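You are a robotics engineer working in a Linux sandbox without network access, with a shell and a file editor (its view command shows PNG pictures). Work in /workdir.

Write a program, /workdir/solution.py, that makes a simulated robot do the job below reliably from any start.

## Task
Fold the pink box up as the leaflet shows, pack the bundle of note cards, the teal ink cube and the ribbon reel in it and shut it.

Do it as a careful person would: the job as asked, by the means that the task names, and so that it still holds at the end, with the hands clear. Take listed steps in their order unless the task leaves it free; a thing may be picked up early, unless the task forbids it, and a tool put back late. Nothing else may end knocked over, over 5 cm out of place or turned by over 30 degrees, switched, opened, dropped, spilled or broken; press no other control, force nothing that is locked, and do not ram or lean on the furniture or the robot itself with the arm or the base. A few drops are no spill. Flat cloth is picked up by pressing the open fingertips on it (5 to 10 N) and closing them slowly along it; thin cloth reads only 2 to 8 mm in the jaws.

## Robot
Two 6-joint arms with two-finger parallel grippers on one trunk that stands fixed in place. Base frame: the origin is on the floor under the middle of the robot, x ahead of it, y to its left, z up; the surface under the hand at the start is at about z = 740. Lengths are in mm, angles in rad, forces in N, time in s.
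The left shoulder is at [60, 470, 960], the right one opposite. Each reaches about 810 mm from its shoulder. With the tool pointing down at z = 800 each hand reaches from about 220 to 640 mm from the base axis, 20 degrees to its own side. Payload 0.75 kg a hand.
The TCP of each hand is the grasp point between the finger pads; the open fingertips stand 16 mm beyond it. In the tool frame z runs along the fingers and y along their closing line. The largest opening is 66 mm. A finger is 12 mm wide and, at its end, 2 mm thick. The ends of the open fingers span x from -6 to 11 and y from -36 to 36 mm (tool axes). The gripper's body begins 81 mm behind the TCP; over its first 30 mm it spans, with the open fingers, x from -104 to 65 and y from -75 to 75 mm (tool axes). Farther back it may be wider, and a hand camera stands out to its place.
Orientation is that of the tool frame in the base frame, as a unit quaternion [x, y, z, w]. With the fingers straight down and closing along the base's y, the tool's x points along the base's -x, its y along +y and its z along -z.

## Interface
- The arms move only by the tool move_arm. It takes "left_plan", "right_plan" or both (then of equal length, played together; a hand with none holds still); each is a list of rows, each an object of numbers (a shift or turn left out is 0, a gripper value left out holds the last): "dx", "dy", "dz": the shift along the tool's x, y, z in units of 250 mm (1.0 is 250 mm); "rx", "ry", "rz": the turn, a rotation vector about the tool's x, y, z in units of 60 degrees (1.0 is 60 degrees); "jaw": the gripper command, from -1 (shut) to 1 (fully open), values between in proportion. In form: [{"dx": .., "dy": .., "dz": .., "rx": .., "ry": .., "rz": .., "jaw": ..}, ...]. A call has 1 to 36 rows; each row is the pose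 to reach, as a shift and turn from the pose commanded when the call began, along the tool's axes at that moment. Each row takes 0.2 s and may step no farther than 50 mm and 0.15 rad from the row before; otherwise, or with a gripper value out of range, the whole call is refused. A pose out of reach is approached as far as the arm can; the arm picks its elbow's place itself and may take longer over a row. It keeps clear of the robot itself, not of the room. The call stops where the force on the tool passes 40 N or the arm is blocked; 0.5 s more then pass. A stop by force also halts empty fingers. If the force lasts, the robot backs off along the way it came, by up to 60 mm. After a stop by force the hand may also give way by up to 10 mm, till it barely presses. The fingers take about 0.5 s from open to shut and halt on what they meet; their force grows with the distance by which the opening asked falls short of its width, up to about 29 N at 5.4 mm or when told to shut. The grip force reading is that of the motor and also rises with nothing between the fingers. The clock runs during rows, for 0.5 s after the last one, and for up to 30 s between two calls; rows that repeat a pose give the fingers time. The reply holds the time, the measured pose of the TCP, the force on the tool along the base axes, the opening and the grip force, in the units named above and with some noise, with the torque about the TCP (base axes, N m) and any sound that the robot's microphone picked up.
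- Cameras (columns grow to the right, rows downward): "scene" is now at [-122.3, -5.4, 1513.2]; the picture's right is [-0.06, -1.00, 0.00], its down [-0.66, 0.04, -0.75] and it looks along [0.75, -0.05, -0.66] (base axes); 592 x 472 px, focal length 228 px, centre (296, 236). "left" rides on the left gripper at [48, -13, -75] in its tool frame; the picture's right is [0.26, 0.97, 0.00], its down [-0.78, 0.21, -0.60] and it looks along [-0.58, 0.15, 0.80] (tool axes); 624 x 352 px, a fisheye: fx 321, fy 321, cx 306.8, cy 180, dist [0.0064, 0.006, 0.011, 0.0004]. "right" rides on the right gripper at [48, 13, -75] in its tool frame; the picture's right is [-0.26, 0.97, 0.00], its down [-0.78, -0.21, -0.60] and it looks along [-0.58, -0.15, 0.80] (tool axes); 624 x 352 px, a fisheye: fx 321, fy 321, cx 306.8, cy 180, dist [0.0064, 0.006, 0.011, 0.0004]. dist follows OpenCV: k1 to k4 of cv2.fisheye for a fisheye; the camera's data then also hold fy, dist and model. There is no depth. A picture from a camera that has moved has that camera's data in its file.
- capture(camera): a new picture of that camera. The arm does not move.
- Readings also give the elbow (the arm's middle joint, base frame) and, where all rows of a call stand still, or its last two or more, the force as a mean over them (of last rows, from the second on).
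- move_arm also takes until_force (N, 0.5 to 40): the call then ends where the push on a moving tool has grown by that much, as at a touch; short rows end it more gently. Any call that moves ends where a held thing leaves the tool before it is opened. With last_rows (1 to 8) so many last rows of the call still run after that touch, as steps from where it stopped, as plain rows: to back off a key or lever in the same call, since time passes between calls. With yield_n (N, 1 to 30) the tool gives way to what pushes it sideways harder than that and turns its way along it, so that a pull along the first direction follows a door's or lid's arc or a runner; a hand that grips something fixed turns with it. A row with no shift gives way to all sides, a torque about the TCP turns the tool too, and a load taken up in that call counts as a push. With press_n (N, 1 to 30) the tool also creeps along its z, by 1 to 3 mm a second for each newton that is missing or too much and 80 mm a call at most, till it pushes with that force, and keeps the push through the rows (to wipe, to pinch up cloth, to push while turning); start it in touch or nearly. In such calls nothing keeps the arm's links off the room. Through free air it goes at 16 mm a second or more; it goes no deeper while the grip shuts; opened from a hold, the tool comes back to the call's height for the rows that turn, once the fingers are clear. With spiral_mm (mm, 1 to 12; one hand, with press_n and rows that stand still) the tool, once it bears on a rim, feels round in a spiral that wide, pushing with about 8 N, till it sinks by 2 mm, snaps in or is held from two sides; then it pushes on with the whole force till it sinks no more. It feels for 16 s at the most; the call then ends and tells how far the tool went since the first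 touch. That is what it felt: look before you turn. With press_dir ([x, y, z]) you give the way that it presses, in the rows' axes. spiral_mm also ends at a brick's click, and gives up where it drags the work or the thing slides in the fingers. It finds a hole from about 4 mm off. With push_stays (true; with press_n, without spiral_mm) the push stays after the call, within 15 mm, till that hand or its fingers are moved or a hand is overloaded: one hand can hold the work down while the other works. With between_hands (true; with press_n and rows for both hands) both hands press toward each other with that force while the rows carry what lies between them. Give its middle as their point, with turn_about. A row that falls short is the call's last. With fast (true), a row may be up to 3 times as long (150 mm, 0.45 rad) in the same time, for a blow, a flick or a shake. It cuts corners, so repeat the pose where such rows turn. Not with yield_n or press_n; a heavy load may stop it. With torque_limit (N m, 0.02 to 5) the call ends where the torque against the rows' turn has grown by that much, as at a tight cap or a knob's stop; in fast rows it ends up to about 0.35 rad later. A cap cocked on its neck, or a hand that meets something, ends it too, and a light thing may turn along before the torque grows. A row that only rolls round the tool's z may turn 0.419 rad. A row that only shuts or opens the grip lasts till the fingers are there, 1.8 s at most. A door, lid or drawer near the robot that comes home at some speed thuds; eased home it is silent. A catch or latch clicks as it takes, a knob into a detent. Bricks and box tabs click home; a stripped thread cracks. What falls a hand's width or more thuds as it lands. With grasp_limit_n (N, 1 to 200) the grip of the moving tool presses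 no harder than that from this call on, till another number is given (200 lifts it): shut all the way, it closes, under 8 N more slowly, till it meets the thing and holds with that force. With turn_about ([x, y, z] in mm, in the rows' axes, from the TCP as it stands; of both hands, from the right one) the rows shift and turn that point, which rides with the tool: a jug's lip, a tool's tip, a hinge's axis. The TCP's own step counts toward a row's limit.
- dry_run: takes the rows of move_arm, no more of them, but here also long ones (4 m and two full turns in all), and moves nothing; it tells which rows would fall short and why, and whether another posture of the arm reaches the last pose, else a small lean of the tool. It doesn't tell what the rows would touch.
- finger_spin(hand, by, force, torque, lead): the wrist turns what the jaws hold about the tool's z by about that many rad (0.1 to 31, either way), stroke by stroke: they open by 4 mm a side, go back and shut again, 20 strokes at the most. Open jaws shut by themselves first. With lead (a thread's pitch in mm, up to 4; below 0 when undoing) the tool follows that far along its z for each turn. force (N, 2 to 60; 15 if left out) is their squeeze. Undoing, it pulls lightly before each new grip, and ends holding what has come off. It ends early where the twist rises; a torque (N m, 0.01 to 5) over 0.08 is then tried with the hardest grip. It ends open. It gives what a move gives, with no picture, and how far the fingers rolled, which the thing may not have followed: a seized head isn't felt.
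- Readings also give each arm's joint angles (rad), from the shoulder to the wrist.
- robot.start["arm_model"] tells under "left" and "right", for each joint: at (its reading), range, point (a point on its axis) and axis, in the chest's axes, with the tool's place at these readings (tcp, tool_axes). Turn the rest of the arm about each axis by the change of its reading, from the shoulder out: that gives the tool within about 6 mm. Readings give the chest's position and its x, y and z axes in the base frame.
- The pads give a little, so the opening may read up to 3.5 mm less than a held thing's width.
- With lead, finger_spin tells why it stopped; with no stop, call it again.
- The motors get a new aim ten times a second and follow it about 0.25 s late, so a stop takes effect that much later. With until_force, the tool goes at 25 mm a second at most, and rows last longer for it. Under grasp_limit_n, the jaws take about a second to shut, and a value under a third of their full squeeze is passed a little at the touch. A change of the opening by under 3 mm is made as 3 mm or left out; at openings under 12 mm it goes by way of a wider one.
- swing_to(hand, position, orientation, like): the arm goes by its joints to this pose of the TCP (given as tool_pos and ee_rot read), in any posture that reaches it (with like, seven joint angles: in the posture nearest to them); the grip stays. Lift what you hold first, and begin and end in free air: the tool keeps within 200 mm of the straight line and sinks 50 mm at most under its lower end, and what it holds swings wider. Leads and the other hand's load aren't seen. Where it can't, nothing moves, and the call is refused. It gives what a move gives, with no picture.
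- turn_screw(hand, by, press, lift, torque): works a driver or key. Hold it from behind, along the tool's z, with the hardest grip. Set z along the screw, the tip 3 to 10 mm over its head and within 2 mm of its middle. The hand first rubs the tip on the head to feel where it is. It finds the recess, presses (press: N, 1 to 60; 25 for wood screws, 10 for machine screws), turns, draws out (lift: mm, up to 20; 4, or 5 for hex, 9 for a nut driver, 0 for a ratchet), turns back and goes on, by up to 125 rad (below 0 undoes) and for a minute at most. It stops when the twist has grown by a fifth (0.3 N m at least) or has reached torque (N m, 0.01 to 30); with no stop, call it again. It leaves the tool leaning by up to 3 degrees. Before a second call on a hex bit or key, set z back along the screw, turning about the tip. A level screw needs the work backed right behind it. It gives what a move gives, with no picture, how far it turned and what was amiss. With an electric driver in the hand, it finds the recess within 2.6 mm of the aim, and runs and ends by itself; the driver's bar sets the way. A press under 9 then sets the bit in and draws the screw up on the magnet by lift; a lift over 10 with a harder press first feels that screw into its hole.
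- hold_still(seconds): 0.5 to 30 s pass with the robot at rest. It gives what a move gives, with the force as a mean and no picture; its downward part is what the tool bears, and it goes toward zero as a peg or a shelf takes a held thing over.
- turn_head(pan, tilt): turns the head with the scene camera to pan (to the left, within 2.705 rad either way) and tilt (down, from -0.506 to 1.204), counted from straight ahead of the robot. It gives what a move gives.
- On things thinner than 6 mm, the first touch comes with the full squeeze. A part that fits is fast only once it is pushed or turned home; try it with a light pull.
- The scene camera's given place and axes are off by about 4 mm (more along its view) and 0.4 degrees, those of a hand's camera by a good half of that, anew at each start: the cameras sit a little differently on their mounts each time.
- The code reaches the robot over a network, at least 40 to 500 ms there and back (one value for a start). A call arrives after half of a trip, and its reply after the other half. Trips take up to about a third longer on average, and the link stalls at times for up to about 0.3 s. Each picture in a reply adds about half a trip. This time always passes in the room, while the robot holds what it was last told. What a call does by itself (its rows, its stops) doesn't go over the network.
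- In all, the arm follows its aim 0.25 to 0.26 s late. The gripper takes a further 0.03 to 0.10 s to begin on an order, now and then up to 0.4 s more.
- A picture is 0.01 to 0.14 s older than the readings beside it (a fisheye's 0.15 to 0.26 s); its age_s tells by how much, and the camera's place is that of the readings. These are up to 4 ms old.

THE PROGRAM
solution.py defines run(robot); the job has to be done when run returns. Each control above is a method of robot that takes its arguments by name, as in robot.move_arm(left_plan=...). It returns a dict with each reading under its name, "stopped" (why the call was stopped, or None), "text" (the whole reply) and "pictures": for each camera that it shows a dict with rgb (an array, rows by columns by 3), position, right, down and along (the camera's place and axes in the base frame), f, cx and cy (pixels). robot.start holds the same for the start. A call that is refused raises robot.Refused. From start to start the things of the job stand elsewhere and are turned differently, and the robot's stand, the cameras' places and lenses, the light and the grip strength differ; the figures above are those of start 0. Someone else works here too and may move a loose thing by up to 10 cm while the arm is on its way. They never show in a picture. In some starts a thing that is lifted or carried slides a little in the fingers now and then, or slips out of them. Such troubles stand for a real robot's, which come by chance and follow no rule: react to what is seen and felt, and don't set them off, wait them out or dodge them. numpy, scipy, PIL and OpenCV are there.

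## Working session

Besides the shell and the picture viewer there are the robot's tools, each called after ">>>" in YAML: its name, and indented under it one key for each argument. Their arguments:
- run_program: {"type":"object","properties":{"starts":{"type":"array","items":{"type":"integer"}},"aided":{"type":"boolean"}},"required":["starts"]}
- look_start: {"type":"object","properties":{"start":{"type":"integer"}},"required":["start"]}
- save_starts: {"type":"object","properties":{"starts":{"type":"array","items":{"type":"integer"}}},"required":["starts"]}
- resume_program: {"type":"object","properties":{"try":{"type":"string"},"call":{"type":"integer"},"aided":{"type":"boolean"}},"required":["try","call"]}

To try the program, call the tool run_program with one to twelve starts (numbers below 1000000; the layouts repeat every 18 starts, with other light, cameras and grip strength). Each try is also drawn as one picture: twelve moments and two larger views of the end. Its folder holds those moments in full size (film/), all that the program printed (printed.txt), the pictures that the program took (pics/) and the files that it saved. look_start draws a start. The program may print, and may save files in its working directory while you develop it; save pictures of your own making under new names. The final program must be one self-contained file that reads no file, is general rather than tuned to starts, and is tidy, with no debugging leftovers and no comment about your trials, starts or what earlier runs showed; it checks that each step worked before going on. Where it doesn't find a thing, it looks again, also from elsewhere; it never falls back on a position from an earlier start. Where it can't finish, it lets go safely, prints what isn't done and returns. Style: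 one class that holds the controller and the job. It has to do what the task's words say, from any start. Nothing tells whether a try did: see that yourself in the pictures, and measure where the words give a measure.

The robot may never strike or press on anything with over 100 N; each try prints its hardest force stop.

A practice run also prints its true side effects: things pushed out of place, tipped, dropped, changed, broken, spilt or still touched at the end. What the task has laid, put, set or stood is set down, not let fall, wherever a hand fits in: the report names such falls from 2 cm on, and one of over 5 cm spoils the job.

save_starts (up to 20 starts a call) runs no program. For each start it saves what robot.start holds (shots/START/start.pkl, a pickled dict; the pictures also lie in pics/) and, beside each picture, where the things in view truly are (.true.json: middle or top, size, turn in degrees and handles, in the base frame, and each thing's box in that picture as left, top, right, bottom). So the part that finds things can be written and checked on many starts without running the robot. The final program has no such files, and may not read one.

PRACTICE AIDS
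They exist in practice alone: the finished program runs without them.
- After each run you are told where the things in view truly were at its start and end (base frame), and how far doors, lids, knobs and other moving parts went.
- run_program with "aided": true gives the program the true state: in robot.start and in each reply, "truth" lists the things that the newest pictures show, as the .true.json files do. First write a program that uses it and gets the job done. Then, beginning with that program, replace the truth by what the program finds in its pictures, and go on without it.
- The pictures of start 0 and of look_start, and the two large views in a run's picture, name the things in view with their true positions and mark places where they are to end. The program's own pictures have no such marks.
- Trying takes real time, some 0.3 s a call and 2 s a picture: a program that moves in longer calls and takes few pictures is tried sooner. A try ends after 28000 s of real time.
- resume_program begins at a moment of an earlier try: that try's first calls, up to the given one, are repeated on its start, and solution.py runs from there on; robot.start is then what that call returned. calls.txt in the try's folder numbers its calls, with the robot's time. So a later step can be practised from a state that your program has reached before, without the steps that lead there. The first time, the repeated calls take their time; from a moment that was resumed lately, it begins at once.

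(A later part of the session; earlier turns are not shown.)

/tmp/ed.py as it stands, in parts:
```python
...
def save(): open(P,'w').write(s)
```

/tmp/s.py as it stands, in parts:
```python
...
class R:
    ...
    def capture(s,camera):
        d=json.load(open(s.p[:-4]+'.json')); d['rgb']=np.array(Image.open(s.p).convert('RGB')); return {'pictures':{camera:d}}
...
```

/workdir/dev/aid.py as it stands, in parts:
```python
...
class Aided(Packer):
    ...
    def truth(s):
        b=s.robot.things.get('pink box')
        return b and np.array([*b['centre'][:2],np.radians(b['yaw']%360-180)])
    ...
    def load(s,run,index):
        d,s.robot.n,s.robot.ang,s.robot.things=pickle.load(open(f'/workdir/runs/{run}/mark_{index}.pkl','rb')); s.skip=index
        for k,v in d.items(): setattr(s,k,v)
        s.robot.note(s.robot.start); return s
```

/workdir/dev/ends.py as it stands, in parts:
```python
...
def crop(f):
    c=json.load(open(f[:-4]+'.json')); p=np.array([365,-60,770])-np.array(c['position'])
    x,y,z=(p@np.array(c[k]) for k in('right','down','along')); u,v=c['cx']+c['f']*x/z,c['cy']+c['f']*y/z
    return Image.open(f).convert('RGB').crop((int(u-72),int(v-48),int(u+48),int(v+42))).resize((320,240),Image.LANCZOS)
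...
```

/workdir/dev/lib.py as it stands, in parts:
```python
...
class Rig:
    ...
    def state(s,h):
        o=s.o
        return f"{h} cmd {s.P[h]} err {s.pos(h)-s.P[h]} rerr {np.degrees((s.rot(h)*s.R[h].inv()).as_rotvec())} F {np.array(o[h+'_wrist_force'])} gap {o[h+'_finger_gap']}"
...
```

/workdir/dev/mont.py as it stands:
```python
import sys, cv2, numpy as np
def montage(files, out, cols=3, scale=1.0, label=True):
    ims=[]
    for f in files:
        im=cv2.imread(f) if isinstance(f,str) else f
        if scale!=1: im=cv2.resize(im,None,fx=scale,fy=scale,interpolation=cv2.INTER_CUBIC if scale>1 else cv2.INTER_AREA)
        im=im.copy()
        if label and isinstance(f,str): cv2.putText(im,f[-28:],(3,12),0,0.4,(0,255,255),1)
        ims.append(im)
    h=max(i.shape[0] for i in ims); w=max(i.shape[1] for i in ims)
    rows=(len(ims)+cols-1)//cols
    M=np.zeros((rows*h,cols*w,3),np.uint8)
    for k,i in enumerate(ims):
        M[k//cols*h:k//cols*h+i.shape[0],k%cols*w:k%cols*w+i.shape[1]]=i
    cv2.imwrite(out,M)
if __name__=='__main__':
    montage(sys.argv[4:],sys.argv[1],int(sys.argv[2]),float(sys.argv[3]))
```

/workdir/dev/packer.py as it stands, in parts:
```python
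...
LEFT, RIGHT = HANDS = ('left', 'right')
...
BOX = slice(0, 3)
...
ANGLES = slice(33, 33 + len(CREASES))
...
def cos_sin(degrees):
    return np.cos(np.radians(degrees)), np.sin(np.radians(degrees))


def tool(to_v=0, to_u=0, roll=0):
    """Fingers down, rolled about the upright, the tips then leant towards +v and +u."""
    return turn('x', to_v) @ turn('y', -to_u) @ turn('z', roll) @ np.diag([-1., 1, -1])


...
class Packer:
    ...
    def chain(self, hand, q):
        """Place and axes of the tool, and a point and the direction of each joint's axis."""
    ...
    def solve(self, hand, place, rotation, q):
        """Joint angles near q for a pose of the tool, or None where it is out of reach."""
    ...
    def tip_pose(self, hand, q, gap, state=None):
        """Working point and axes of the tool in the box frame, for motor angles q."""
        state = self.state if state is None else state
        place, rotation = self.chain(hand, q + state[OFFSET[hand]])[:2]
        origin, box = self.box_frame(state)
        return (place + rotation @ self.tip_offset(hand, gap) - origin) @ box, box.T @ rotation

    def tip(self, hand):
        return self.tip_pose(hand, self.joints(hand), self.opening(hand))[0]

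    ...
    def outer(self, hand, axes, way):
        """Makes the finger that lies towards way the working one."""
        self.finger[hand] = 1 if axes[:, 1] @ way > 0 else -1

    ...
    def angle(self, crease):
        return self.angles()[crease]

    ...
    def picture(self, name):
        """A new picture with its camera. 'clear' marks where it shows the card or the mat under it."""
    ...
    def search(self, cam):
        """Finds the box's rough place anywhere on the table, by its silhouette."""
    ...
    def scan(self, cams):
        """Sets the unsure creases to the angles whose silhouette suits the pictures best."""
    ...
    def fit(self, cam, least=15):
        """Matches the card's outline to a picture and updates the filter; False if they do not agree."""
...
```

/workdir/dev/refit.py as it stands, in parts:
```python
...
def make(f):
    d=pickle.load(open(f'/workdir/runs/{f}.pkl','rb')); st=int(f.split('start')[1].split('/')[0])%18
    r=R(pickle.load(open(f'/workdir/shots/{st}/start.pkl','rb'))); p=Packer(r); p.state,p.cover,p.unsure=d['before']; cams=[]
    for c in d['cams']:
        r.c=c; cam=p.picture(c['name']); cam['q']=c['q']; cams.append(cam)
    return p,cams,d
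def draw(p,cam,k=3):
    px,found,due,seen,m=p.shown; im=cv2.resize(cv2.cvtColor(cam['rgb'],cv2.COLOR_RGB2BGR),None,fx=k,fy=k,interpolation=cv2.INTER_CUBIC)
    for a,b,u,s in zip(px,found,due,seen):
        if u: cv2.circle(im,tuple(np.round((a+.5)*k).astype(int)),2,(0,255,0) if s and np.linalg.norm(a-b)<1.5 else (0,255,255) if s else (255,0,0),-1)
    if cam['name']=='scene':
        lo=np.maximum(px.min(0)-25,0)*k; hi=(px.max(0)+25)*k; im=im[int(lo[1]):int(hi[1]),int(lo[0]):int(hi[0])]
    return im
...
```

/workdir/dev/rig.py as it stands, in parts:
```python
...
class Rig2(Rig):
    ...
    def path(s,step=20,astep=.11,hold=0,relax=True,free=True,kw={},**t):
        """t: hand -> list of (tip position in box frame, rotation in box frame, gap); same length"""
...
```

```bash
cd /workdir; cat > solution.py <<'EOF'
import sys; sys.path.insert(0,'/workdir/dev')
from aid import *
def run(robot):
    s=Aided(robot)
    d=pickle.load(open('/workdir/runs/104_start301/mark_9.pkl','rb'))[0]
    s.state=d['state']
    print(robot.start['text'])
    for c in ('scene','left','right'): s.robot.capture(camera=c)
    s.state[BOX]=s.truth()+(0,-4,0)
    s.outer(LEFT,tool(-3,20),(0,-1,0))
    print(s.truth(), s.robot.ang)
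    print(s.tip(LEFT), s.tip(RIGHT))
EOF
```

```text
(no output)
```

>>> resume_program:
  try: "103_start301"
  call: 351
  aided: true

```text
start 301: the program ran to its end; ended at 854 s after 3 calls; force stops 0; side effects: order box is still touched; order box roll is still touched; order box inner is still touched; picture: runs/105_start301/film.png
truly, at the start (base frame, mm): pink box middle [381.0, -105.0, 741.0], turned 169.0 degrees; bundle of note cards middle [337.0, 164.0, 757.0], turned 107.0 degrees; pink box inside top [381.0, -107.0, 743.0], turned 169.0 degrees; teal ink cube middle [425.0, 191.0, 757.0], turned 107.0 degrees; ribbon reel middle [498.0, 214.0, 757.0], turned 107.0 degrees; pink box right side middle [265.0, -83.0, 741.0], turned to 0.0 degrees (shut 90.0, open 0.0); pink box right front ear middle [286.0, 23.0, 741.0], turned to -0.0 degrees (shut 90.0, open 0.0); pink box right back ear middle [245.0, -188.0, 741.0], turned to 0.0 degrees (shut 90.0, open 0.0); pink box front wall middle [402.0, 1.0, 741.0], turned to -0.0 degrees (shut 90.0, open 0.0); pink box wall top middle [408.0, 30.0, 741.0], turned to -0.0 degrees (shut 90.0, open 0.0); pink box back wall middle [360.0, -212.0, 741.0], turned to -0.0 degrees (shut 90.0, open 0.0); order board middle [412.0, 187.0, 744.0], turned 107.0 degrees; pink box inner wall middle [414.0, 59.0, 741.0], turned to -0.0 degrees (shut 90.0, open 0.0); pink box left side middle [497.0, -128.0, 741.0], turned to 0.0 degrees (shut 90.0, open 0.0); pink box right lid wing middle [234.0, -295.0, 741.0], turned to 0.0 degrees (shut 90.0, open 0.0); pink box left front ear middle [518.0, -23.0, 741.0], turned to -0.0 degrees (shut 90.0, open 0.0)
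truly, at the end (base frame, mm): pink box middle [352.0, -80.0, 741.0], turned -179.0 degrees; bundle of note cards middle [337.0, 164.0, 757.0], turned 107.0 degrees; pink box inside top [352.0, -82.0, 743.0], turned -179.0 degrees; ribbon reel middle [498.0, 214.0, 757.0], turned 107.0 degrees; pink box inner wall middle [352.0, -32.0, 796.0], turned to 8.9 degrees (shut 90.0, open 0.0); pink box wall top middle [351.0, -3.0, 795.0], turned to 78.9 degrees (shut 90.0, open 0.0); pink box right front ear middle [288.0, -6.0, 769.0], turned to 96.9 degrees (shut 90.0, open 0.0); pink box front wall middle [351.0, 1.0, 768.0], turned to 90.8 degrees (shut 90.0, open 0.0); pink box left back ear middle [417.0, -159.0, 769.0], turned to 86.1 degrees (shut 90.0, open 0.0); pink box back wall middle [353.0, -188.0, 741.0], turned to 0.0 degrees (shut 90.0, open 0.0); pink box left side middle [445.0, -79.0, 768.0], turned to 87.6 degrees (shut 90.0, open 0.0); pink box right back ear middle [290.0, -161.0, 769.0], turned to 85.9 degrees (shut 90.0, open 0.0); pink box right side middle [260.0, -81.0, 768.0], turned to 87.6 degrees (shut 90.0, open 0.0); pink box lid middle [355.0, -291.0, 742.0], turned to -0.0 degrees (shut 90.0, open 0.0); pink box left lid wing middle [462.0, -293.0, 742.0], turned to 0.2 degrees (shut 90.0, open 0.0); pink box right lid wing middle [247.0, -296.0, 742.0], turned to 0.2 degrees (shut 90.0, open 0.0)
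truly, parts that move: pink box right side turns from 90 (shut) to 0 (open) degrees: 0 at the start, 0 to 147.2 on the way, 87.6 at the end; pink box right front ear turns from 90 (shut) to 0 (open) degrees: -0 at the start, -29 to 145.8 on the way, 96.9 at the end; pink box right back ear turns from 90 (shut) to 0 (open) degrees: 0 at the start, -28.9 to 146.3 on the way, 85.9 at the end; pink box front wall turns from 90 (shut) to 0 (open) degrees: -0 at the start, -2.2 to 90.9 on the way, 90.8 at the end; pink box wall top turns from 90 (shut) to 0 (open) degrees: -0 at the start, -0.2 to 78.9 on the way, 78.9 at the end; pink box back wall turns from 90 (shut) to 0 (open) degrees: -0 at the start, -0.6 to 0.4 on the way, 0 at the end; pink box inner wall turns from 90 (shut) to 0 (open) degrees: -0 at the start, -1.2 to 13.9 on the way, 8.9 at the end; pink box left side turns from 90 (shut) to 0 (open) degrees: 0 at the start, 0 to 142.9 on the way, 87.6 at the end
t: 852.8
left_tool_pos: [321.8, -14.7, 816.2]
left_ee_rot: [0.065, 0.977, 0.009, 0.205]
left_wrist_force: [-9.7, 18.0, 17.7]
left_mean force: [-9.39, 17.58, 17.4]
left_wrist_torque: [-0.06, 0.27, 0.02]
left_finger_gap: 35.6
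left_gripper_force: 2.1
left_joint angles: [1.211, 0.759, 0.0, 1.288, -0.463, 0.986, 1.314]
left_elbow: [148.1, 236.0, 1137.1]
right_tool_pos: [373.9, -109.9, 762.5]
right_ee_rot: [0.681, 0.702, 0.103, -0.183]
right_wrist_force: [4.6, 4.1, 6.2]
right_mean force: [4.2, 3.65, 6.06]
right_wrist_torque: [0.04, 0.16, 0.0]
right_finger_gap: 0.0
right_gripper_force: 16.0
right_joint angles: [0.696, 0.66, 0.0, 1.716, 0.632, 0.691, 1.758]
right_elbow: [237.1, -322.0, 1161.0]
left joints allow a turn about the tool's z of: [4.363, -1.745]
chest position: [-0.3, 0.3, 960.1]
chest axes: [[1.0, 0.0, 0.0003], [0.0, 1.0, -0.0002], [-0.0003, 0.0002, 1.0]]
head pan, tilt: [-0.093, 0.899]
[352. -80.   0.] {'iw': 8.9, 'wt': 78.9, 'rfe': 96.9, 'fw': 90.8, 'lbe': 86.1, 'bw': 0.0, 'ls': 87.6, 'rbe': 85.9, 'rs': 87.6, 'lfe': 97.2, 'l': -0.0, 'llw': 0.2, 'rlw': 0.2}
[-36.   42.6  59.2] [ 14.4 -26.6   5.4]
```

```bash
cd /workdir; ls runs/105_start301/pics; python3 - <<'EOF'
from PIL import Image
import glob
fs=sorted(glob.glob('/workdir/runs/105_start301/pics/*.png'))[-3:]
W=Image.new('RGB',(1280,1100))
for f in fs:
    im=Image.open(f)
    if 'scene' in f: W.paste(im.crop((230,180,420,320)).resize((950,700),Image.LANCZOS),(0,352))
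    elif 'left' in f: W.paste(im,(0,0))
    else: W.paste(im,(630,0))
W.save('/tmp/a.png')
EOF
grep -h -E "roll:95[357]|roll:959" runs/0[6-9]*_start*/log.txt runs/10*_start*/log.txt | head -0; for f in runs/*/log.txt; do grep -A12 -E ">roll:[0-9]+ LOOK" $f | head -5 | tail -3 | sed -n 2p | sed "s|^|$(basename $(dirname $f)) |"; done | tail -70
```

```text
404_scene.json
404_scene.png
405_left.json
405_left.png
406_right.json
406_right.png
078_start5 310 >roll:879 | l -36 52 45 e -1 -1 1 F -6 13 9 g36.7 | 353 -93 0 iw=28 wt=91 rs=90 rfe=89 fw=87 lfe=89 ls=90
079_start0 330 >roll:904 | l -36 49 49 e -1 -4 5 F -8 16 11 g36.5 | 347 -95 0 fw=85 rs=91 iw=19 wt=91 rfe=92 ls=91 lfe=92
079_start10 384 >roll:904 | l -33 51 52 e 2 -2 8 F -6 13 11 g36.0 | 353 -100 -1 ls=90 lfe=91 fw=84 wt=92 rs=90
079_start12 354 >roll:904 | l -37 50 49 e -2 -3 5 F -7 13 11 g36.3 | 350 -93 0 rs=90 ls=90 fw=85 wt=90 rfe=89 lfe=89 iw=23
079_start15 329 >roll:904 | l -34 52 52 e 1 -1 8 F -7 16 12 g36.4 | 348 -93 0 rs=90 rfe=92 fw=83 wt=88 iw=22 ls=90 lfe=92
079_start3 294 >roll:904 | l -35 50 51 e 0 -3 7 F -8 13 14 g37.0 | 352 -92 0 rs=90 iw=18 ls=90 fw=84 wt=91 rfe=91 lfe=91
082_start12 330 >roll:936 | l -35 50 51 e 0 -3 7 F -9 16 12 g35.6 | 347 -94 0 rs=90 ls=90 fw=86 wt=93 rfe=92 lfe=92 iw=15
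082_start13 324 >roll:936 | l -35 50 51 e 0 -3 7 F -6 14 9 g36.4 | 353 -88 1 rs=91 fw=86 ls=91 wt=94
082_start17 311 >roll:936 | l -35 50 50 e -0 -3 6 F -7 16 12 g34.8 | 355 -94 0 rfe=89 rs=90 iw=25 fw=84 wt=89 lfe=89 ls=90
082_start2 345 >roll:936 | l -35 51 52 e 0 -2 8 F -8 15 11 g36.8 | 354 -91 0 rs=90 rfe=90 fw=84 wt=91 iw=18 ls=90 lfe=90
082_start6 342 >roll:936 | l -34 51 50 e 1 -2 6 F -6 14 12 g36.3 | 353 -96 0 ls=90 rs=90 fw=84 lfe=90 iw=17 wt=92 rfe=90
083_start19 337 >roll:944 | l -35 49 52 e 0 -4 8 F -6 13 11 g36.0 | 350 -87 0 rs=90 iw=17 fw=84 wt=91 ls=90
083_start22 310 >roll:944 | l -35 51 50 e 0 -2 6 F -6 12 11 g36.4 | 347 -86 0 rs=90 iw=22 rfe=91 wt=89 fw=84 lfe=91 ls=90
083_start25 465 >roll:944 | l -32 52 52 e 3 -1 8 F -8 16 13 g34.7 | 346 -93 -1 fw=83 wt=92 rs=90 rfe=90 iw=15 ls=90 lfe=90
083_start26 341 >roll:944 | l -34 51 50 e 1 -2 6 F -5 11 10 g35.0 | 348 -84 0 rs=90 rfe=91 fw=85 wt=92 iw=17 ls=90 lfe=91
083_start27 365 >roll:944 | l -33 51 51 e 2 -2 7 F -5 10 12 g35.4 | 344 -83 0 fw=85 wt=91 iw=20 rs=91 lfe=92 ls=91
083_start28 434 >roll:944 | l -32 51 49 e 3 -2 5 F -5 12 12 g36.6 | 358 -88 -1 ls=90 fw=83 lfe=90 wt=86 rs=90 iw=29 rfe=90
083_start29 322 >roll:944 | l -34 50 48 e 1 -3 4 F -6 14 11 g36.1 | 351 -88 -1 iw=26 rs=90 wt=88 fw=84 lfe=89 rfe=89 ls=90
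083_start32 371 >roll:944 | l -35 52 52 e -0 -1 8 F -5 10 13 g36.1 | 351 -90 0 rs=90 rfe=90 iw=15 fw=83 wt=92 ls=90 lfe=90
083_start34 331 >roll:944 | l -35 51 50 e -0 -2 6 F -8 13 12 g35.3 | 351 -87 -1 rs=90 rfe=90 fw=84 wt=90 iw=22 ls=90 lfe=90
085_start114 345 >roll:945 | l -34 49 51 e 1 -4 7 F -5 13 10 g35.5 | 351 -88 0 rs=90 fw=85 ls=90 wt=93 rfe=92 lfe=92 iw=14
085_start120 360 >roll:945 | l -35 52 49 e 0 -1 5 F -8 13 10 g34.6 | 350 -84 0 rs=90 rfe=89 fw=86 wt=92 iw=22 lfe=90 ls=90
085_start121 360 >roll:945 | l -34 51 49 e 1 -2 5 F -6 16 11 g36.0 | 352 -81 1 rs=90 fw=85 rfe=89 wt=89 ls=90 iw=25 lfe=89
085_start122 342 >roll:945 | l -35 52 46 e 0 -1 2 F -1 0 9 g35.4 | 352 -85 0 rs=90 rfe=90 wt=97 fw=88 ls=90 lfe=90
085_start123 365 >roll:945 | l -34 49 53 e 1 -4 9 F -5 10 11 g36.5 | 347 -82 0 fw=84 rs=90 wt=93 rfe=92 ls=90 lfe=92
085_start124 322 >roll:945 | l -35 50 49 e 0 -3 5 F -5 11 10 g34.8 | 352 -86 -1 rs=90 rfe=89 fw=84 wt=88 iw=26 ls=90 lfe=89
085_start125 324 >roll:945 | l -36 49 52 e -1 -4 8 F -3 6 13 g35.5 | 352 -86 1 rfe=93 rs=91 fw=84 wt=91 iw=18 lfe=93 ls=91
085_start126 311 >roll:945 | l -34 50 50 e 1 -3 6 F -5 11 10 g35.3 | 347 -91 -1 rs=91 fw=86 ls=91 rfe=93 wt=94 iw=15 lfe=94
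085_start127 308 >roll:945 | l -34 50 52 e 1 -3 8 F -5 13 13 g36.4 | 351 -87 0 ls=90 rs=90 fw=82 lfe=90 wt=90 rfe=90 iw=18
085_start128 346 >roll:945 | l -34 51 50 e 1 -2 6 F -6 12 11 g36.6 | 351 -84 0 rs=91 iw=26 rfe=92 wt=87 fw=84 lfe=92 ls=91
085_start129 309 >roll:945 | l -34 50 50 e 1 -3 6 F -6 12 12 g35.7 | 355 -84 0 iw=17 wt=92 rfe=93 rs=91 fw=85 lfe=93 ls=91
085_start130 323 >roll:945 | l -35 49 50 e -0 -4 6 F -5 12 12 g36.3 | 349 -84 0 rs=91 rfe=92 fw=86 wt=93 iw=16 lfe=92 ls=91
094_start131 314 >roll:948 | l -35 50 50 e -0 -3 6 F -6 9 11 g35.1 | 353 -84 0 rs=90 rfe=92 fw=86 wt=92 iw=19 ls=90 lfe=91
094_start132 423 >roll:948 | l -34 51 49 e 1 -2 5 F -4 7 11 g33.8 | 351 -86 -1 ls=90 rs=90 iw=21 wt=91 lfe=89 fw=86 rfe=89
094_start133 388 >roll:948 | l -32 51 52 e 3 -2 8 F -3 7 10 g33.8 | 349 -93 -2 wt=93 rfe=89 rs=90 fw=85 lfe=89 ls=90
094_start134 343 >roll:948 | l -35 50 49 e -0 -3 5 F -6 14 11 g35.4 | 346 -83 0 rs=90 rfe=90 iw=16 wt=94 fw=86 ls=90 lfe=90
094_start135 425 >roll:948 | l -34 50 51 e 1 -3 7 F -6 14 11 g33.9 | 343 -86 0 rfe=89 rs=90 fw=84 wt=90 iw=22 lfe=89 ls=90
094_start136 361 >roll:948 | l -34 54 52 e 1 1 8 F -6 13 13 g35.8 | 352 -86 0 fw=83 wt=91 iw=18 rs=90 ls=90
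094_start137 299 >roll:948 | l -34 51 52 e 1 -2 8 F -5 8 12 g36.5 | 353 -86 0 rfe=93 fw=83 rs=90 iw=17 wt=91 lfe=92 ls=90
094_start138 324 >roll:948 | l -33 51 50 e 2 -2 6 F -8 16 12 g35.3 | 349 -82 0 rs=90 lfe=90 iw=17 rfe=91 fw=86 wt=93 ls=90
094_start141 457 >roll:948 | l -34 51 51 e 1 -2 7 F -6 15 10 g34.8 | 350 -86 -1 ls=90 fw=85 lfe=89 wt=91 rs=90 iw=19 rfe=89
094_start144 337 >roll:948 | l -35 52 50 e 0 -1 6 F -6 14 12 g36.2 | 348 -91 -1 iw=25 wt=88 rs=90 fw=84 lfe=90 rfe=90 ls=90
094_start150 391 >roll:948 | l -35 53 46 e -0 -0 2 F -6 14 12 g34.6 | 351 -89 0 rs=90 fw=86 ls=90 wt=90 rfe=89 lfe=89 iw=27
094_start152 337 >roll:948 | l -34 51 49 e 1 -2 5 F -7 15 11 g35.6 | 348 -84 0 rs=90 rfe=89 fw=85 wt=90 iw=21 ls=90 lfe=89
104_start165 368 >roll:957 | l -34 52 52 e 1 -1 8 F -6 13 13 g34.7 | 352 -89 -1 rs=90 fw=84 rfe=89 wt=91 ls=90 iw=18 lfe=89
104_start301 351 >roll:957 | l -34 50 52 e 1 -3 8 F -7 16 12 g36.4 | 352 -81 0 rs=90 rfe=90 fw=83 wt=92 iw=15 ls=90 lfe=90
104_start302 357 >roll:957 | l -34 51 50 e 1 -2 6 F -6 14 11 g36.3 | 352 -88 0 iw=19 rfe=90 wt=90 rs=90 fw=84 lfe=90 ls=90
```

View /tmp/a.png

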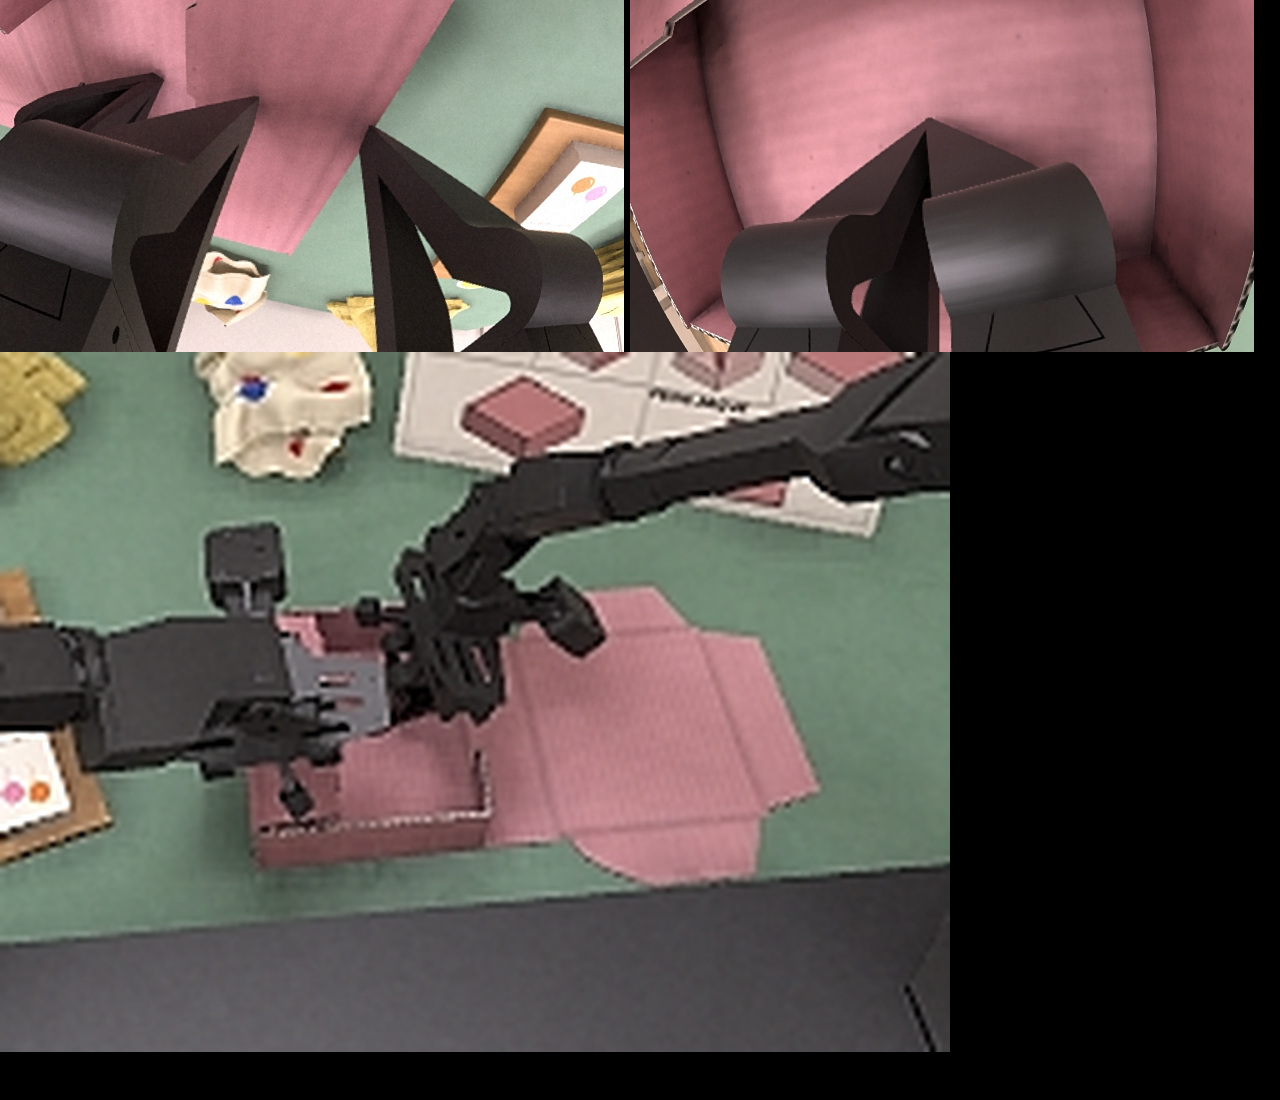

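```bash
cd /workdir; cat dev/refit.py; echo ------; cat dev/allfit.py; echo -----; cat dev/goodeval.py | head -40; for f in runs/0[89]*/log.txt runs/10*/log.txt; do grep -E ">roll:[0-9]+ LOOK" $f | head -1 | sed "s|^|$(basename $(dirname $f)) |"; done | tail -45
```

```text
"""python3 dev/refit.py out.png run/look ... : redo a saved look and draw it"""
import pickle,sys,numpy as np,cv2
sys.path.insert(0,'/workdir/dev')
from packer import *
import mont
class R:
    def __init__(s,start): s.start=start
    def capture(s,camera): return dict(pictures={camera:s.c})
def make(f):
    d=pickle.load(open(f'/workdir/runs/{f}.pkl','rb')); st=int(f.split('start')[1].split('/')[0])%18
    r=R(pickle.load(open(f'/workdir/shots/{st}/start.pkl','rb'))); p=Packer(r); p.state,p.cover,p.unsure=d['before']; cams=[]
    for c in d['cams']:
        r.c=c; cam=p.picture(c['name']); cam['q']=c['q']; cams.append(cam)
    return p,cams,d
def draw(p,cam,k=3):
    px,found,due,seen,m=p.shown; im=cv2.resize(cv2.cvtColor(cam['rgb'],cv2.COLOR_RGB2BGR),None,fx=k,fy=k,interpolation=cv2.INTER_CUBIC)
    for a,b,u,s in zip(px,found,due,seen):
        if u: cv2.circle(im,tuple(np.round((a+.5)*k).astype(int)),2,(0,255,0) if s and np.linalg.norm(a-b)<1.5 else (0,255,255) if s else (255,0,0),-1)
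    if cam['name']=='scene':
        lo=np.maximum(px.min(0)-25,0)*k; hi=(px.max(0)+25)*k; im=im[int(lo[1]):int(hi[1]),int(lo[0]):int(hi[0])]
    return im
if __name__=='__main__':
    ims=[]
    for f in sys.argv[2:]:
        p,cams,d=make(f); p.cover[BOX,BOX]+=np.diag([3,3,.02])**2
        if p.unsure: p.scan(cams)
        ok=p.fit(cams[0]); print(f,ok,p.shown[4],p.shown[2].sum(),p.shown[3].sum()); ims.append(draw(p,cams[0],4))
    mont.montage(ims,sys.argv[1],2,1)
------
"""allfit.py MODULE DIM : refits saved looks; prints matches and errors"""
import sys,glob,pickle,importlib,numpy as np,cv2; sys.path[:0]=['/workdir/dev','/workdir/dev/old']; cv2.setNumThreads(1)
M=importlib.import_module(sys.argv[1]); gain,sat=map(float,sys.argv[2:4])
class R:
    def __init__(s,start): s.start=start
    def capture(s,camera): return dict(pictures={camera:s.c})
out={}
for run in '082_start2 083_start26 085_start124 085_start129 085_start114 094_start152 094_start131'.split():
    st=pickle.load(open(f"/workdir/shots/{int(run.split('start')[1])%18}/start.pkl",'rb'))
    for f in sorted(glob.glob(f'/workdir/runs/{run}/look_*.pkl')):
        d=pickle.load(open(f,'rb')); r=R(st); p=M.Packer(r); p.state,p.cover,p.unsure=d['before']; cams=[]
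        for c in d['cams']:
            x=c['rgb'].astype(float); m=x.mean(2,keepdims=True); r.c=dict(c,rgb=np.round((m+(x-m)*sat)*gain).clip(0,255).astype(np.uint8))
            cam=p.picture(c['name']); cam['q']=c['q']; cams.append(cam)
        p.cover[M.BOX,M.BOX]+=np.diag([3,3,.02])**2; p.scan(cams); res=[]
        for cam in cams: res.append((cam['name'],p.fit(cam),p.shown[4],p.shown[2].sum()))
        q=cams[-1]['q']; h=cams[-1]['name']
        tip=p.tip_pose(h,q,0)[0]-p.tip_pose(h,q,0,d['after'])[0] if h!='scene' else np.zeros(3)
        out[f[14:-4]]=(d['where'],res,tip,np.abs((p.state-d['after'])[M.ANGLES]).max())
pickle.dump(out,open(f'/tmp/fit_{"_".join(sys.argv[1:])}.pkl','wb'))
for name in ('scene','left','right'):
    a=np.array([r[1:] for v in out.values() for r in v[1] if r[0]==name],float)
    print(sys.argv[1:],name,len(a),'failed',int((1-a[:,0]).sum()),'matched',a[:,1].mean().round(1),'ratio pct',np.percentile(a[:,1]/np.maximum(a[:,2],1),[0,2,10,50]).round(2))
print(' tip shift',np.percentile([np.linalg.norm(v[2]) for v in out.values()],[50,90,99,100]).round(2),'angle shift',np.percentile([v[3] for v in out.values()],[50,90,99,100]).round(1))
-----
"""goodeval.py MODULE [gain sat]: score of the true match and of the best false one, for each of the goods."""
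import sys,importlib,pickle,json,numpy as np,cv2; sys.path[:0]=['/workdir/dev','/workdir/dev/old']; cv2.setNumThreads(1)
from PIL import Image
M=importlib.import_module(sys.argv[1]); gain,sat=map(float,sys.argv[2:4] or (1,1))
class R:
    start=pickle.load(open('/workdir/shots/0/start.pkl','rb'))
    def capture(s,camera):
        d=json.load(open(s.p[:-4]+'.json')); x=np.array(Image.open(s.p).convert('RGB')).astype(float); m=x.mean(2,keepdims=True)
        d['rgb']=np.round((m+(x-m)*sat)*gain).clip(0,255).astype(np.uint8); return {'pictures':{camera:d}}
D=[e for k in (0,1) for e in pickle.load(open(f'/tmp/goodset{k}.pkl','rb'))]
keep=[]; mt=cv2.matchTemplate
def spy(a,b,c): m=mt(a,b,c); k=len(b)//2; keep.append(np.pad(1-m/(b**2).sum(),(k,len(b)-1-k),constant_values=-9)); return m
cv2.matchTemplate=spy
res={n:[] for n in M.GOODS}; near={n:[] for n in M.GOODS}
for i,e in enumerate(D):
    r=R(); P=M.Packer(r); P.state=e['state']; r.p=e['f']; cam=P.picture('scene'); mid=P.from_base((430,50,0))[0]; us=np.arange(-400,401,2)
    U,V=np.meshgrid(us+mid[0],us+mid[1],indexing='ij'); names=list(M.GOODS)
    for name in names:
        if any(k in e['f'] for k in ('128/pics/459','163/pics/490','121/pics/508','114/pics/517','141/pics/632','110/pics/511','247/pics/548')): continue
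        if name!=M.REEL and i%3 or name not in e['true']: continue
        keep.clear(); f=P.spot(name,cam); m=np.max(keep,0)
        spots=[np.hypot(U-c[0],V-c[1]) for c in (e['true'][name],M.GOODS[name][2])]; k=int(np.argmax([m[s<28].max() for s in spots]))
        good=m[spots[k]<28].max(); mm=np.where(spots[k]>62,m,-9); j=np.unravel_index(mm.argmax(),m.shape)
        res[name].append((good,mm.max(),k,e['f'][14:].replace('/pics',''),int(U[j]),int(V[j])))
for n,a in res.items():
    g,b=np.array([x[:2] for x in a]).T; print(n,len(a),'true',np.percentile(g,[0,2,10,50]).round(2),'false',np.percentile(b,[50,90,98,100]).round(2),'margin',np.percentile(g-b,[0,2,10,50]).round(2))
    print('    true outside',min(x[0] for x in a if not x[2]),'inside',np.percentile([x[0] for x in a if x[2]],[0,5,20]).round(2),'false inside',max([x[1] for x in a if M.inside(x[4:])]+[0]))
    for x in sorted(a,key=lambda x:x[0]-x[1])[:4]: print('    %.2f %.2f'%x[:2],*x[2:])
082_start12 327 >roll:930 LOOK  s221/226 l!11/16 err [ 0.2 -1.6 -0.3] fw=48/43 wt=1/10
082_start13 321 >roll:930 LOOK  s214/220 l!7/7 err [-1.5 -5.  -1.3] wt=1/6
082_start17 308 >roll:930 LOOK  s212/215 l!13/14 err [-2.5  0.1 -0.6] wt=1/6
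082_start2 342 >roll:930 LOOK  s197/203 l16/16 err [-2.7 -2.7 -0.7] wt=0/5
082_start6 339 >roll:930 LOOK  s224/229 l!12/12 err [-2.   2.   0.2] wt=1/6
083_start19 334 >roll:938 LOOK  s224/230 l!3/3 err [-1.  -0.3 -0.6] wt=0/6
083_start22 307 >roll:938 LOOK  s153/162 l!9/11 err [ 0.4 -0.1 -0.5] fw=47/42 wt=1/8
083_start25 462 >roll:938 LOOK  s214/217 l!11/12 err [1.8 7.4 0.6] 
083_start26 338 >roll:938 LOOK  s156/163 l!16/44 err [ 2.5 -1.3 -0.7] fw=47/43 wt=1/7
083_start27 362 >roll:938 LOOK  s138/143 l!10/10 err [ 5.6 -1.8 -0.4] wt=1/7
083_start28 431 >roll:938 LOOK  s206/213 l!13/16 err [-1.4  2.1  0.2] 
083_start29 319 >roll:938 LOOK  s225/233 l!9/14 err [-3.9  2.2  0.4] fw=47/42 wt=1/8
083_start32 368 >roll:938 LOOK  s207/213 l!5/9 err [-0.7  1.2 -0.5] 
083_start34 328 >roll:938 LOOK  s208/212 l!9/16 err [-3.6  2.1  0.7] fw=47/43 wt=1/8
085_start114 342 >roll:939 LOOK  s227/237 l!4/8 err [-1.1  2.3 -0.2] fw=47/42 wt=1/8
085_start120 357 >roll:939 LOOK  s228/236 l!11/11 err [-0.9  0.6 -0.4] wt=1/5
085_start121 357 >roll:939 LOOK  s218/222 l!4/4 err [-2.5 -4.5 -0.8] wt=0/5
085_start122 339 >roll:939 LOOK  s209/215 l25/29 err [-1.8 -1.3  0. ] fw=46/42 wt=1/7
085_start123 362 >roll:939 LOOK  s209/214 l!8/11 err [ 2.2 -2.5 -0.4] wt=1/7
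085_start124 319 >roll:939 LOOK  s170/179 l!6/17 err [-1.8  2.7  0.4] fw=46/42 wt=1/7
085_start125 321 >roll:939 LOOK  s173/183 l!9/9 err [-3.9 -0.5 -0.8] fw=47/43 wt=1/6
085_start126 308 >roll:939 LOOK  s138/145 l!11/44 err [2.1 2.9 0.4] fw=47/42 wt=1/9
085_start127 305 >roll:939 LOOK  s225/230 l!7/7 err [-1.9  1.2 -0. ] 
085_start128 343 >roll:939 LOOK  s205/210 l!12/14 err [-2.8 -2.  -0.7] wt=0/5
085_start129 306 >roll:939 LOOK  s203/209 l!11/11 err [-2.4 -0.7 -0.7] fw=48/44 wt=1/7
085_start130 320 >roll:939 LOOK  s181/188 l!13/14 err [ 0.  -1.4  0.1] fw=47/43 wt=1/7
094_start131 311 >roll:942 LOOK  s222/227 l!0/1 err [-3.5  0.1 -0.2] fw=48/43 wt=1/10
094_start132 420 >roll:942 LOOK  s217/221 l!9/9 err [-1.5  1.5 -0.5] 
094_start133 385 >roll:942 LOOK  s216/228 l!14/14 err [0.7 6.3 0.3] 
094_start134 340 >roll:942 LOOK  s146/150 l!4/9 err [ 1.9 -0.8 -0.2] fw=47/43 wt=1/8
094_start135 422 >roll:942 LOOK  s139/143 l!0/14 err [ 5.7 -1.  -0.3] wt=0/6
094_start136 358 >roll:942 LOOK  s206/213 l!9/11 err [-2.7  2.  -0.1] fw=46/42 wt=1/7
094_start137 296 >roll:942 LOOK  s220/225 l!8/26 err [-2.4  2.9 -0.2] fw=47/41 wt=1/9
094_start138 321 >roll:942 LOOK  s225/232 l!13/21 err [-0.8 -1.2  0.1] fw=48/42 wt=1/12
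094_start141 454 >roll:942 LOOK  s205/214 l!12/13 err [ 0.4 -0.7 -0.1] fw=48/43 wt=0/7
094_start144 334 >roll:942 LOOK  s176/181 l!5/8 err [2.1 3.4 0.4] fw=47/42 wt=1/7
094_start150 388 >roll:942 LOOK  s216/220 l!13/13 err [-1.8  2.  -0.3] fw=47/42 wt=1/8
094_start152 334 >roll:942 LOOK  s142/146 l!1/20 err [ 1.9 -1.1  0.1] fw=48/43 wt=1/7
104_start165 365 >roll:951 LOOK  s181/182 l!3/4 err [-3.3  1.2  0.3] fw=46/42 wt=0/6
104_start301 348 >roll:951 LOOK  s222/224 l!7/32 err [-1.5 -5.2 -0.6] fw=46/41 wt=0/7
104_start302 354 >roll:951 LOOK  s206/209 l!15/54 err [-2.1  1.3 -0.3] wt=0/5
```

```bash
cd /workdir; cat > /tmp/r.py <<'EOF'
import sys,json,glob; sys.path.insert(0,'/workdir/dev')
from refit import *
from PIL import Image
np.set_printoptions(precision=1,suppress=True)
ims=[]
for st,lk in ((301,348),(165,365)):
    p,cams,d=make(f'104_start{st}/look_{lk}')
    pl,ax=p.chain(LEFT,cams[1]['q'])[:2]; rel=(cams[1]['position']-pl)@ax; rax=ax.T@cams[1]['axes']
    L=sorted(glob.glob(f'runs/103_start{st}/pics/*_left.png'))[-6:]
    for f in L:
        n=int(f.split('/')[-1][:3]); cs=[]
        for g,name in ((f.replace(f'{n}_left',f'{n-1}_scene'),'scene'),(f,'left')):
            c=json.load(open(g[:-4]+'.json')); c['rgb']=np.array(Image.open(g).convert('RGB')); p.robot.c=c; cam=p.picture(name)
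            if name=='left':
                A=cam['axes']@rax.T; cam['q']=p.solve(LEFT,cam['position']-A@rel,Rot.from_matrix(A).as_matrix(),cams[1]['q'])
            cs.append(cam)
        p.state,p.cover=d['before'][0].copy(),d['before'][1].copy(); p.unsure=set()
        if f==L[0]: continue
        if f!=L[1]: p.unsure={'front','rim','inner'}
        p.cover[BOX,BOX]+=np.diag([5,5,.04])**2
        p.scan(cs); p.search(cs[0]); p.scan(cs); ok=p.fit(cs[0]); s0=p.state.copy(); p.finger[LEFT]=-1
        t0=p.tip_pose(LEFT,cs[1]['q'],58)[0]; ok2=p.fit(cs[1]); t1=p.tip_pose(LEFT,cs[1]['q'],58)[0]
        a=p.angle('front'); c,s=cos_sin(a)
        print(f,ok,ok2,p.shown[4],p.shown[2].sum(),t0,t1,'plan',np.array([81.6+100*c+3*s+20,1.5+100*s-2*c]),p.state[BOX],s0[ANGLES][:3],p.state[ANGLES][:3])
        ims.append(draw(p,cs[1],1))
mont.montage(ims,'/tmp/a.png',2,1)
EOF
python3 /tmp/r.py
```

```text
runs/103_start301/pics/379_left.png True True 18 19 [-35.2 174.1  67.8] [-34.8 181.7  67.5] plan [173.5  71.7] [349.1 -89.    0. ] [45.8  0.4  1.4] [45.7  0.5  1.4]
runs/103_start301/pics/398_left.png True False 12 12 [-33.4 160.9  82.1] [-33.4 160.9  82.1] plan [162.3  81.6] [359.  -85.5  -0. ] [54.4  5.2 40.2] [54.4  5.2 40.2]
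runs/103_start301/pics/428_left.png True False 12 12 [-32.9 163.5  78.7] [-32.9 163.5  78.7] plan [162.1  81.8] [349.5 -84.    0. ] [54.5  5.6 40.2] [54.5  5.6 40.2]
runs/103_start301/pics/447_left.png True False 11 11 [-35.8 162.7  82.1] [-35.8 162.7  82.1] plan [161.1  82.5] [356.1 -83.1  -0. ] [55.2  5.1 40.2] [55.2  5.1 40.2]
runs/103_start301/pics/477_left.png True False 11 11 [-36.2 166.1  79.2] [-36.2 166.1  79.2] plan [165.4  79.2] [353.  -85.1  -0. ] [52.1 10.6 47. ] [52.1 10.6 47. ]
runs/103_start165/pics/459_left.png True False 5 17 [-34.1 171.3  72. ] [-34.1 171.3  72. ] plan [172.8  72.5] [351.3 -85.4  -0. ] [46.4  0.3  1. ] [46.4  0.3  1. ]
runs/103_start165/pics/489_left.png True False 4 4 [-35.1 167.5  77.3] [-35.1 167.5  77.3] plan [162.7  81.3] [349.7 -82.9  -0. ] [54.1  4.3 40.1] [54.1  4.3 40.1]
runs/103_start165/pics/508_left.png True False 3 6 [-36.  167.8  74.7] [-36.  167.8  74.7] plan [164.8  79.7] [354.9 -83.   -0. ] [52.5  2.9 40.1] [52.5  2.9 40.1]
runs/103_start165/pics/538_left.png True False 4 4 [-33.9 172.3  74.1] [-33.9 172.3  74.1] plan [164.9  79.6] [350.6 -84.2  -0. ] [52.4 11.1 47.1] [52.4 11.1 47.1]
runs/103_start165/pics/557_left.png True False 2 3 [-36.6 170.4  75. ] [-36.6 170.4  75. ] plan [168.1  76.9] [356.1 -85.   -0. ] [50.  25.9 20.1] [50.  25.9 20.1]
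```

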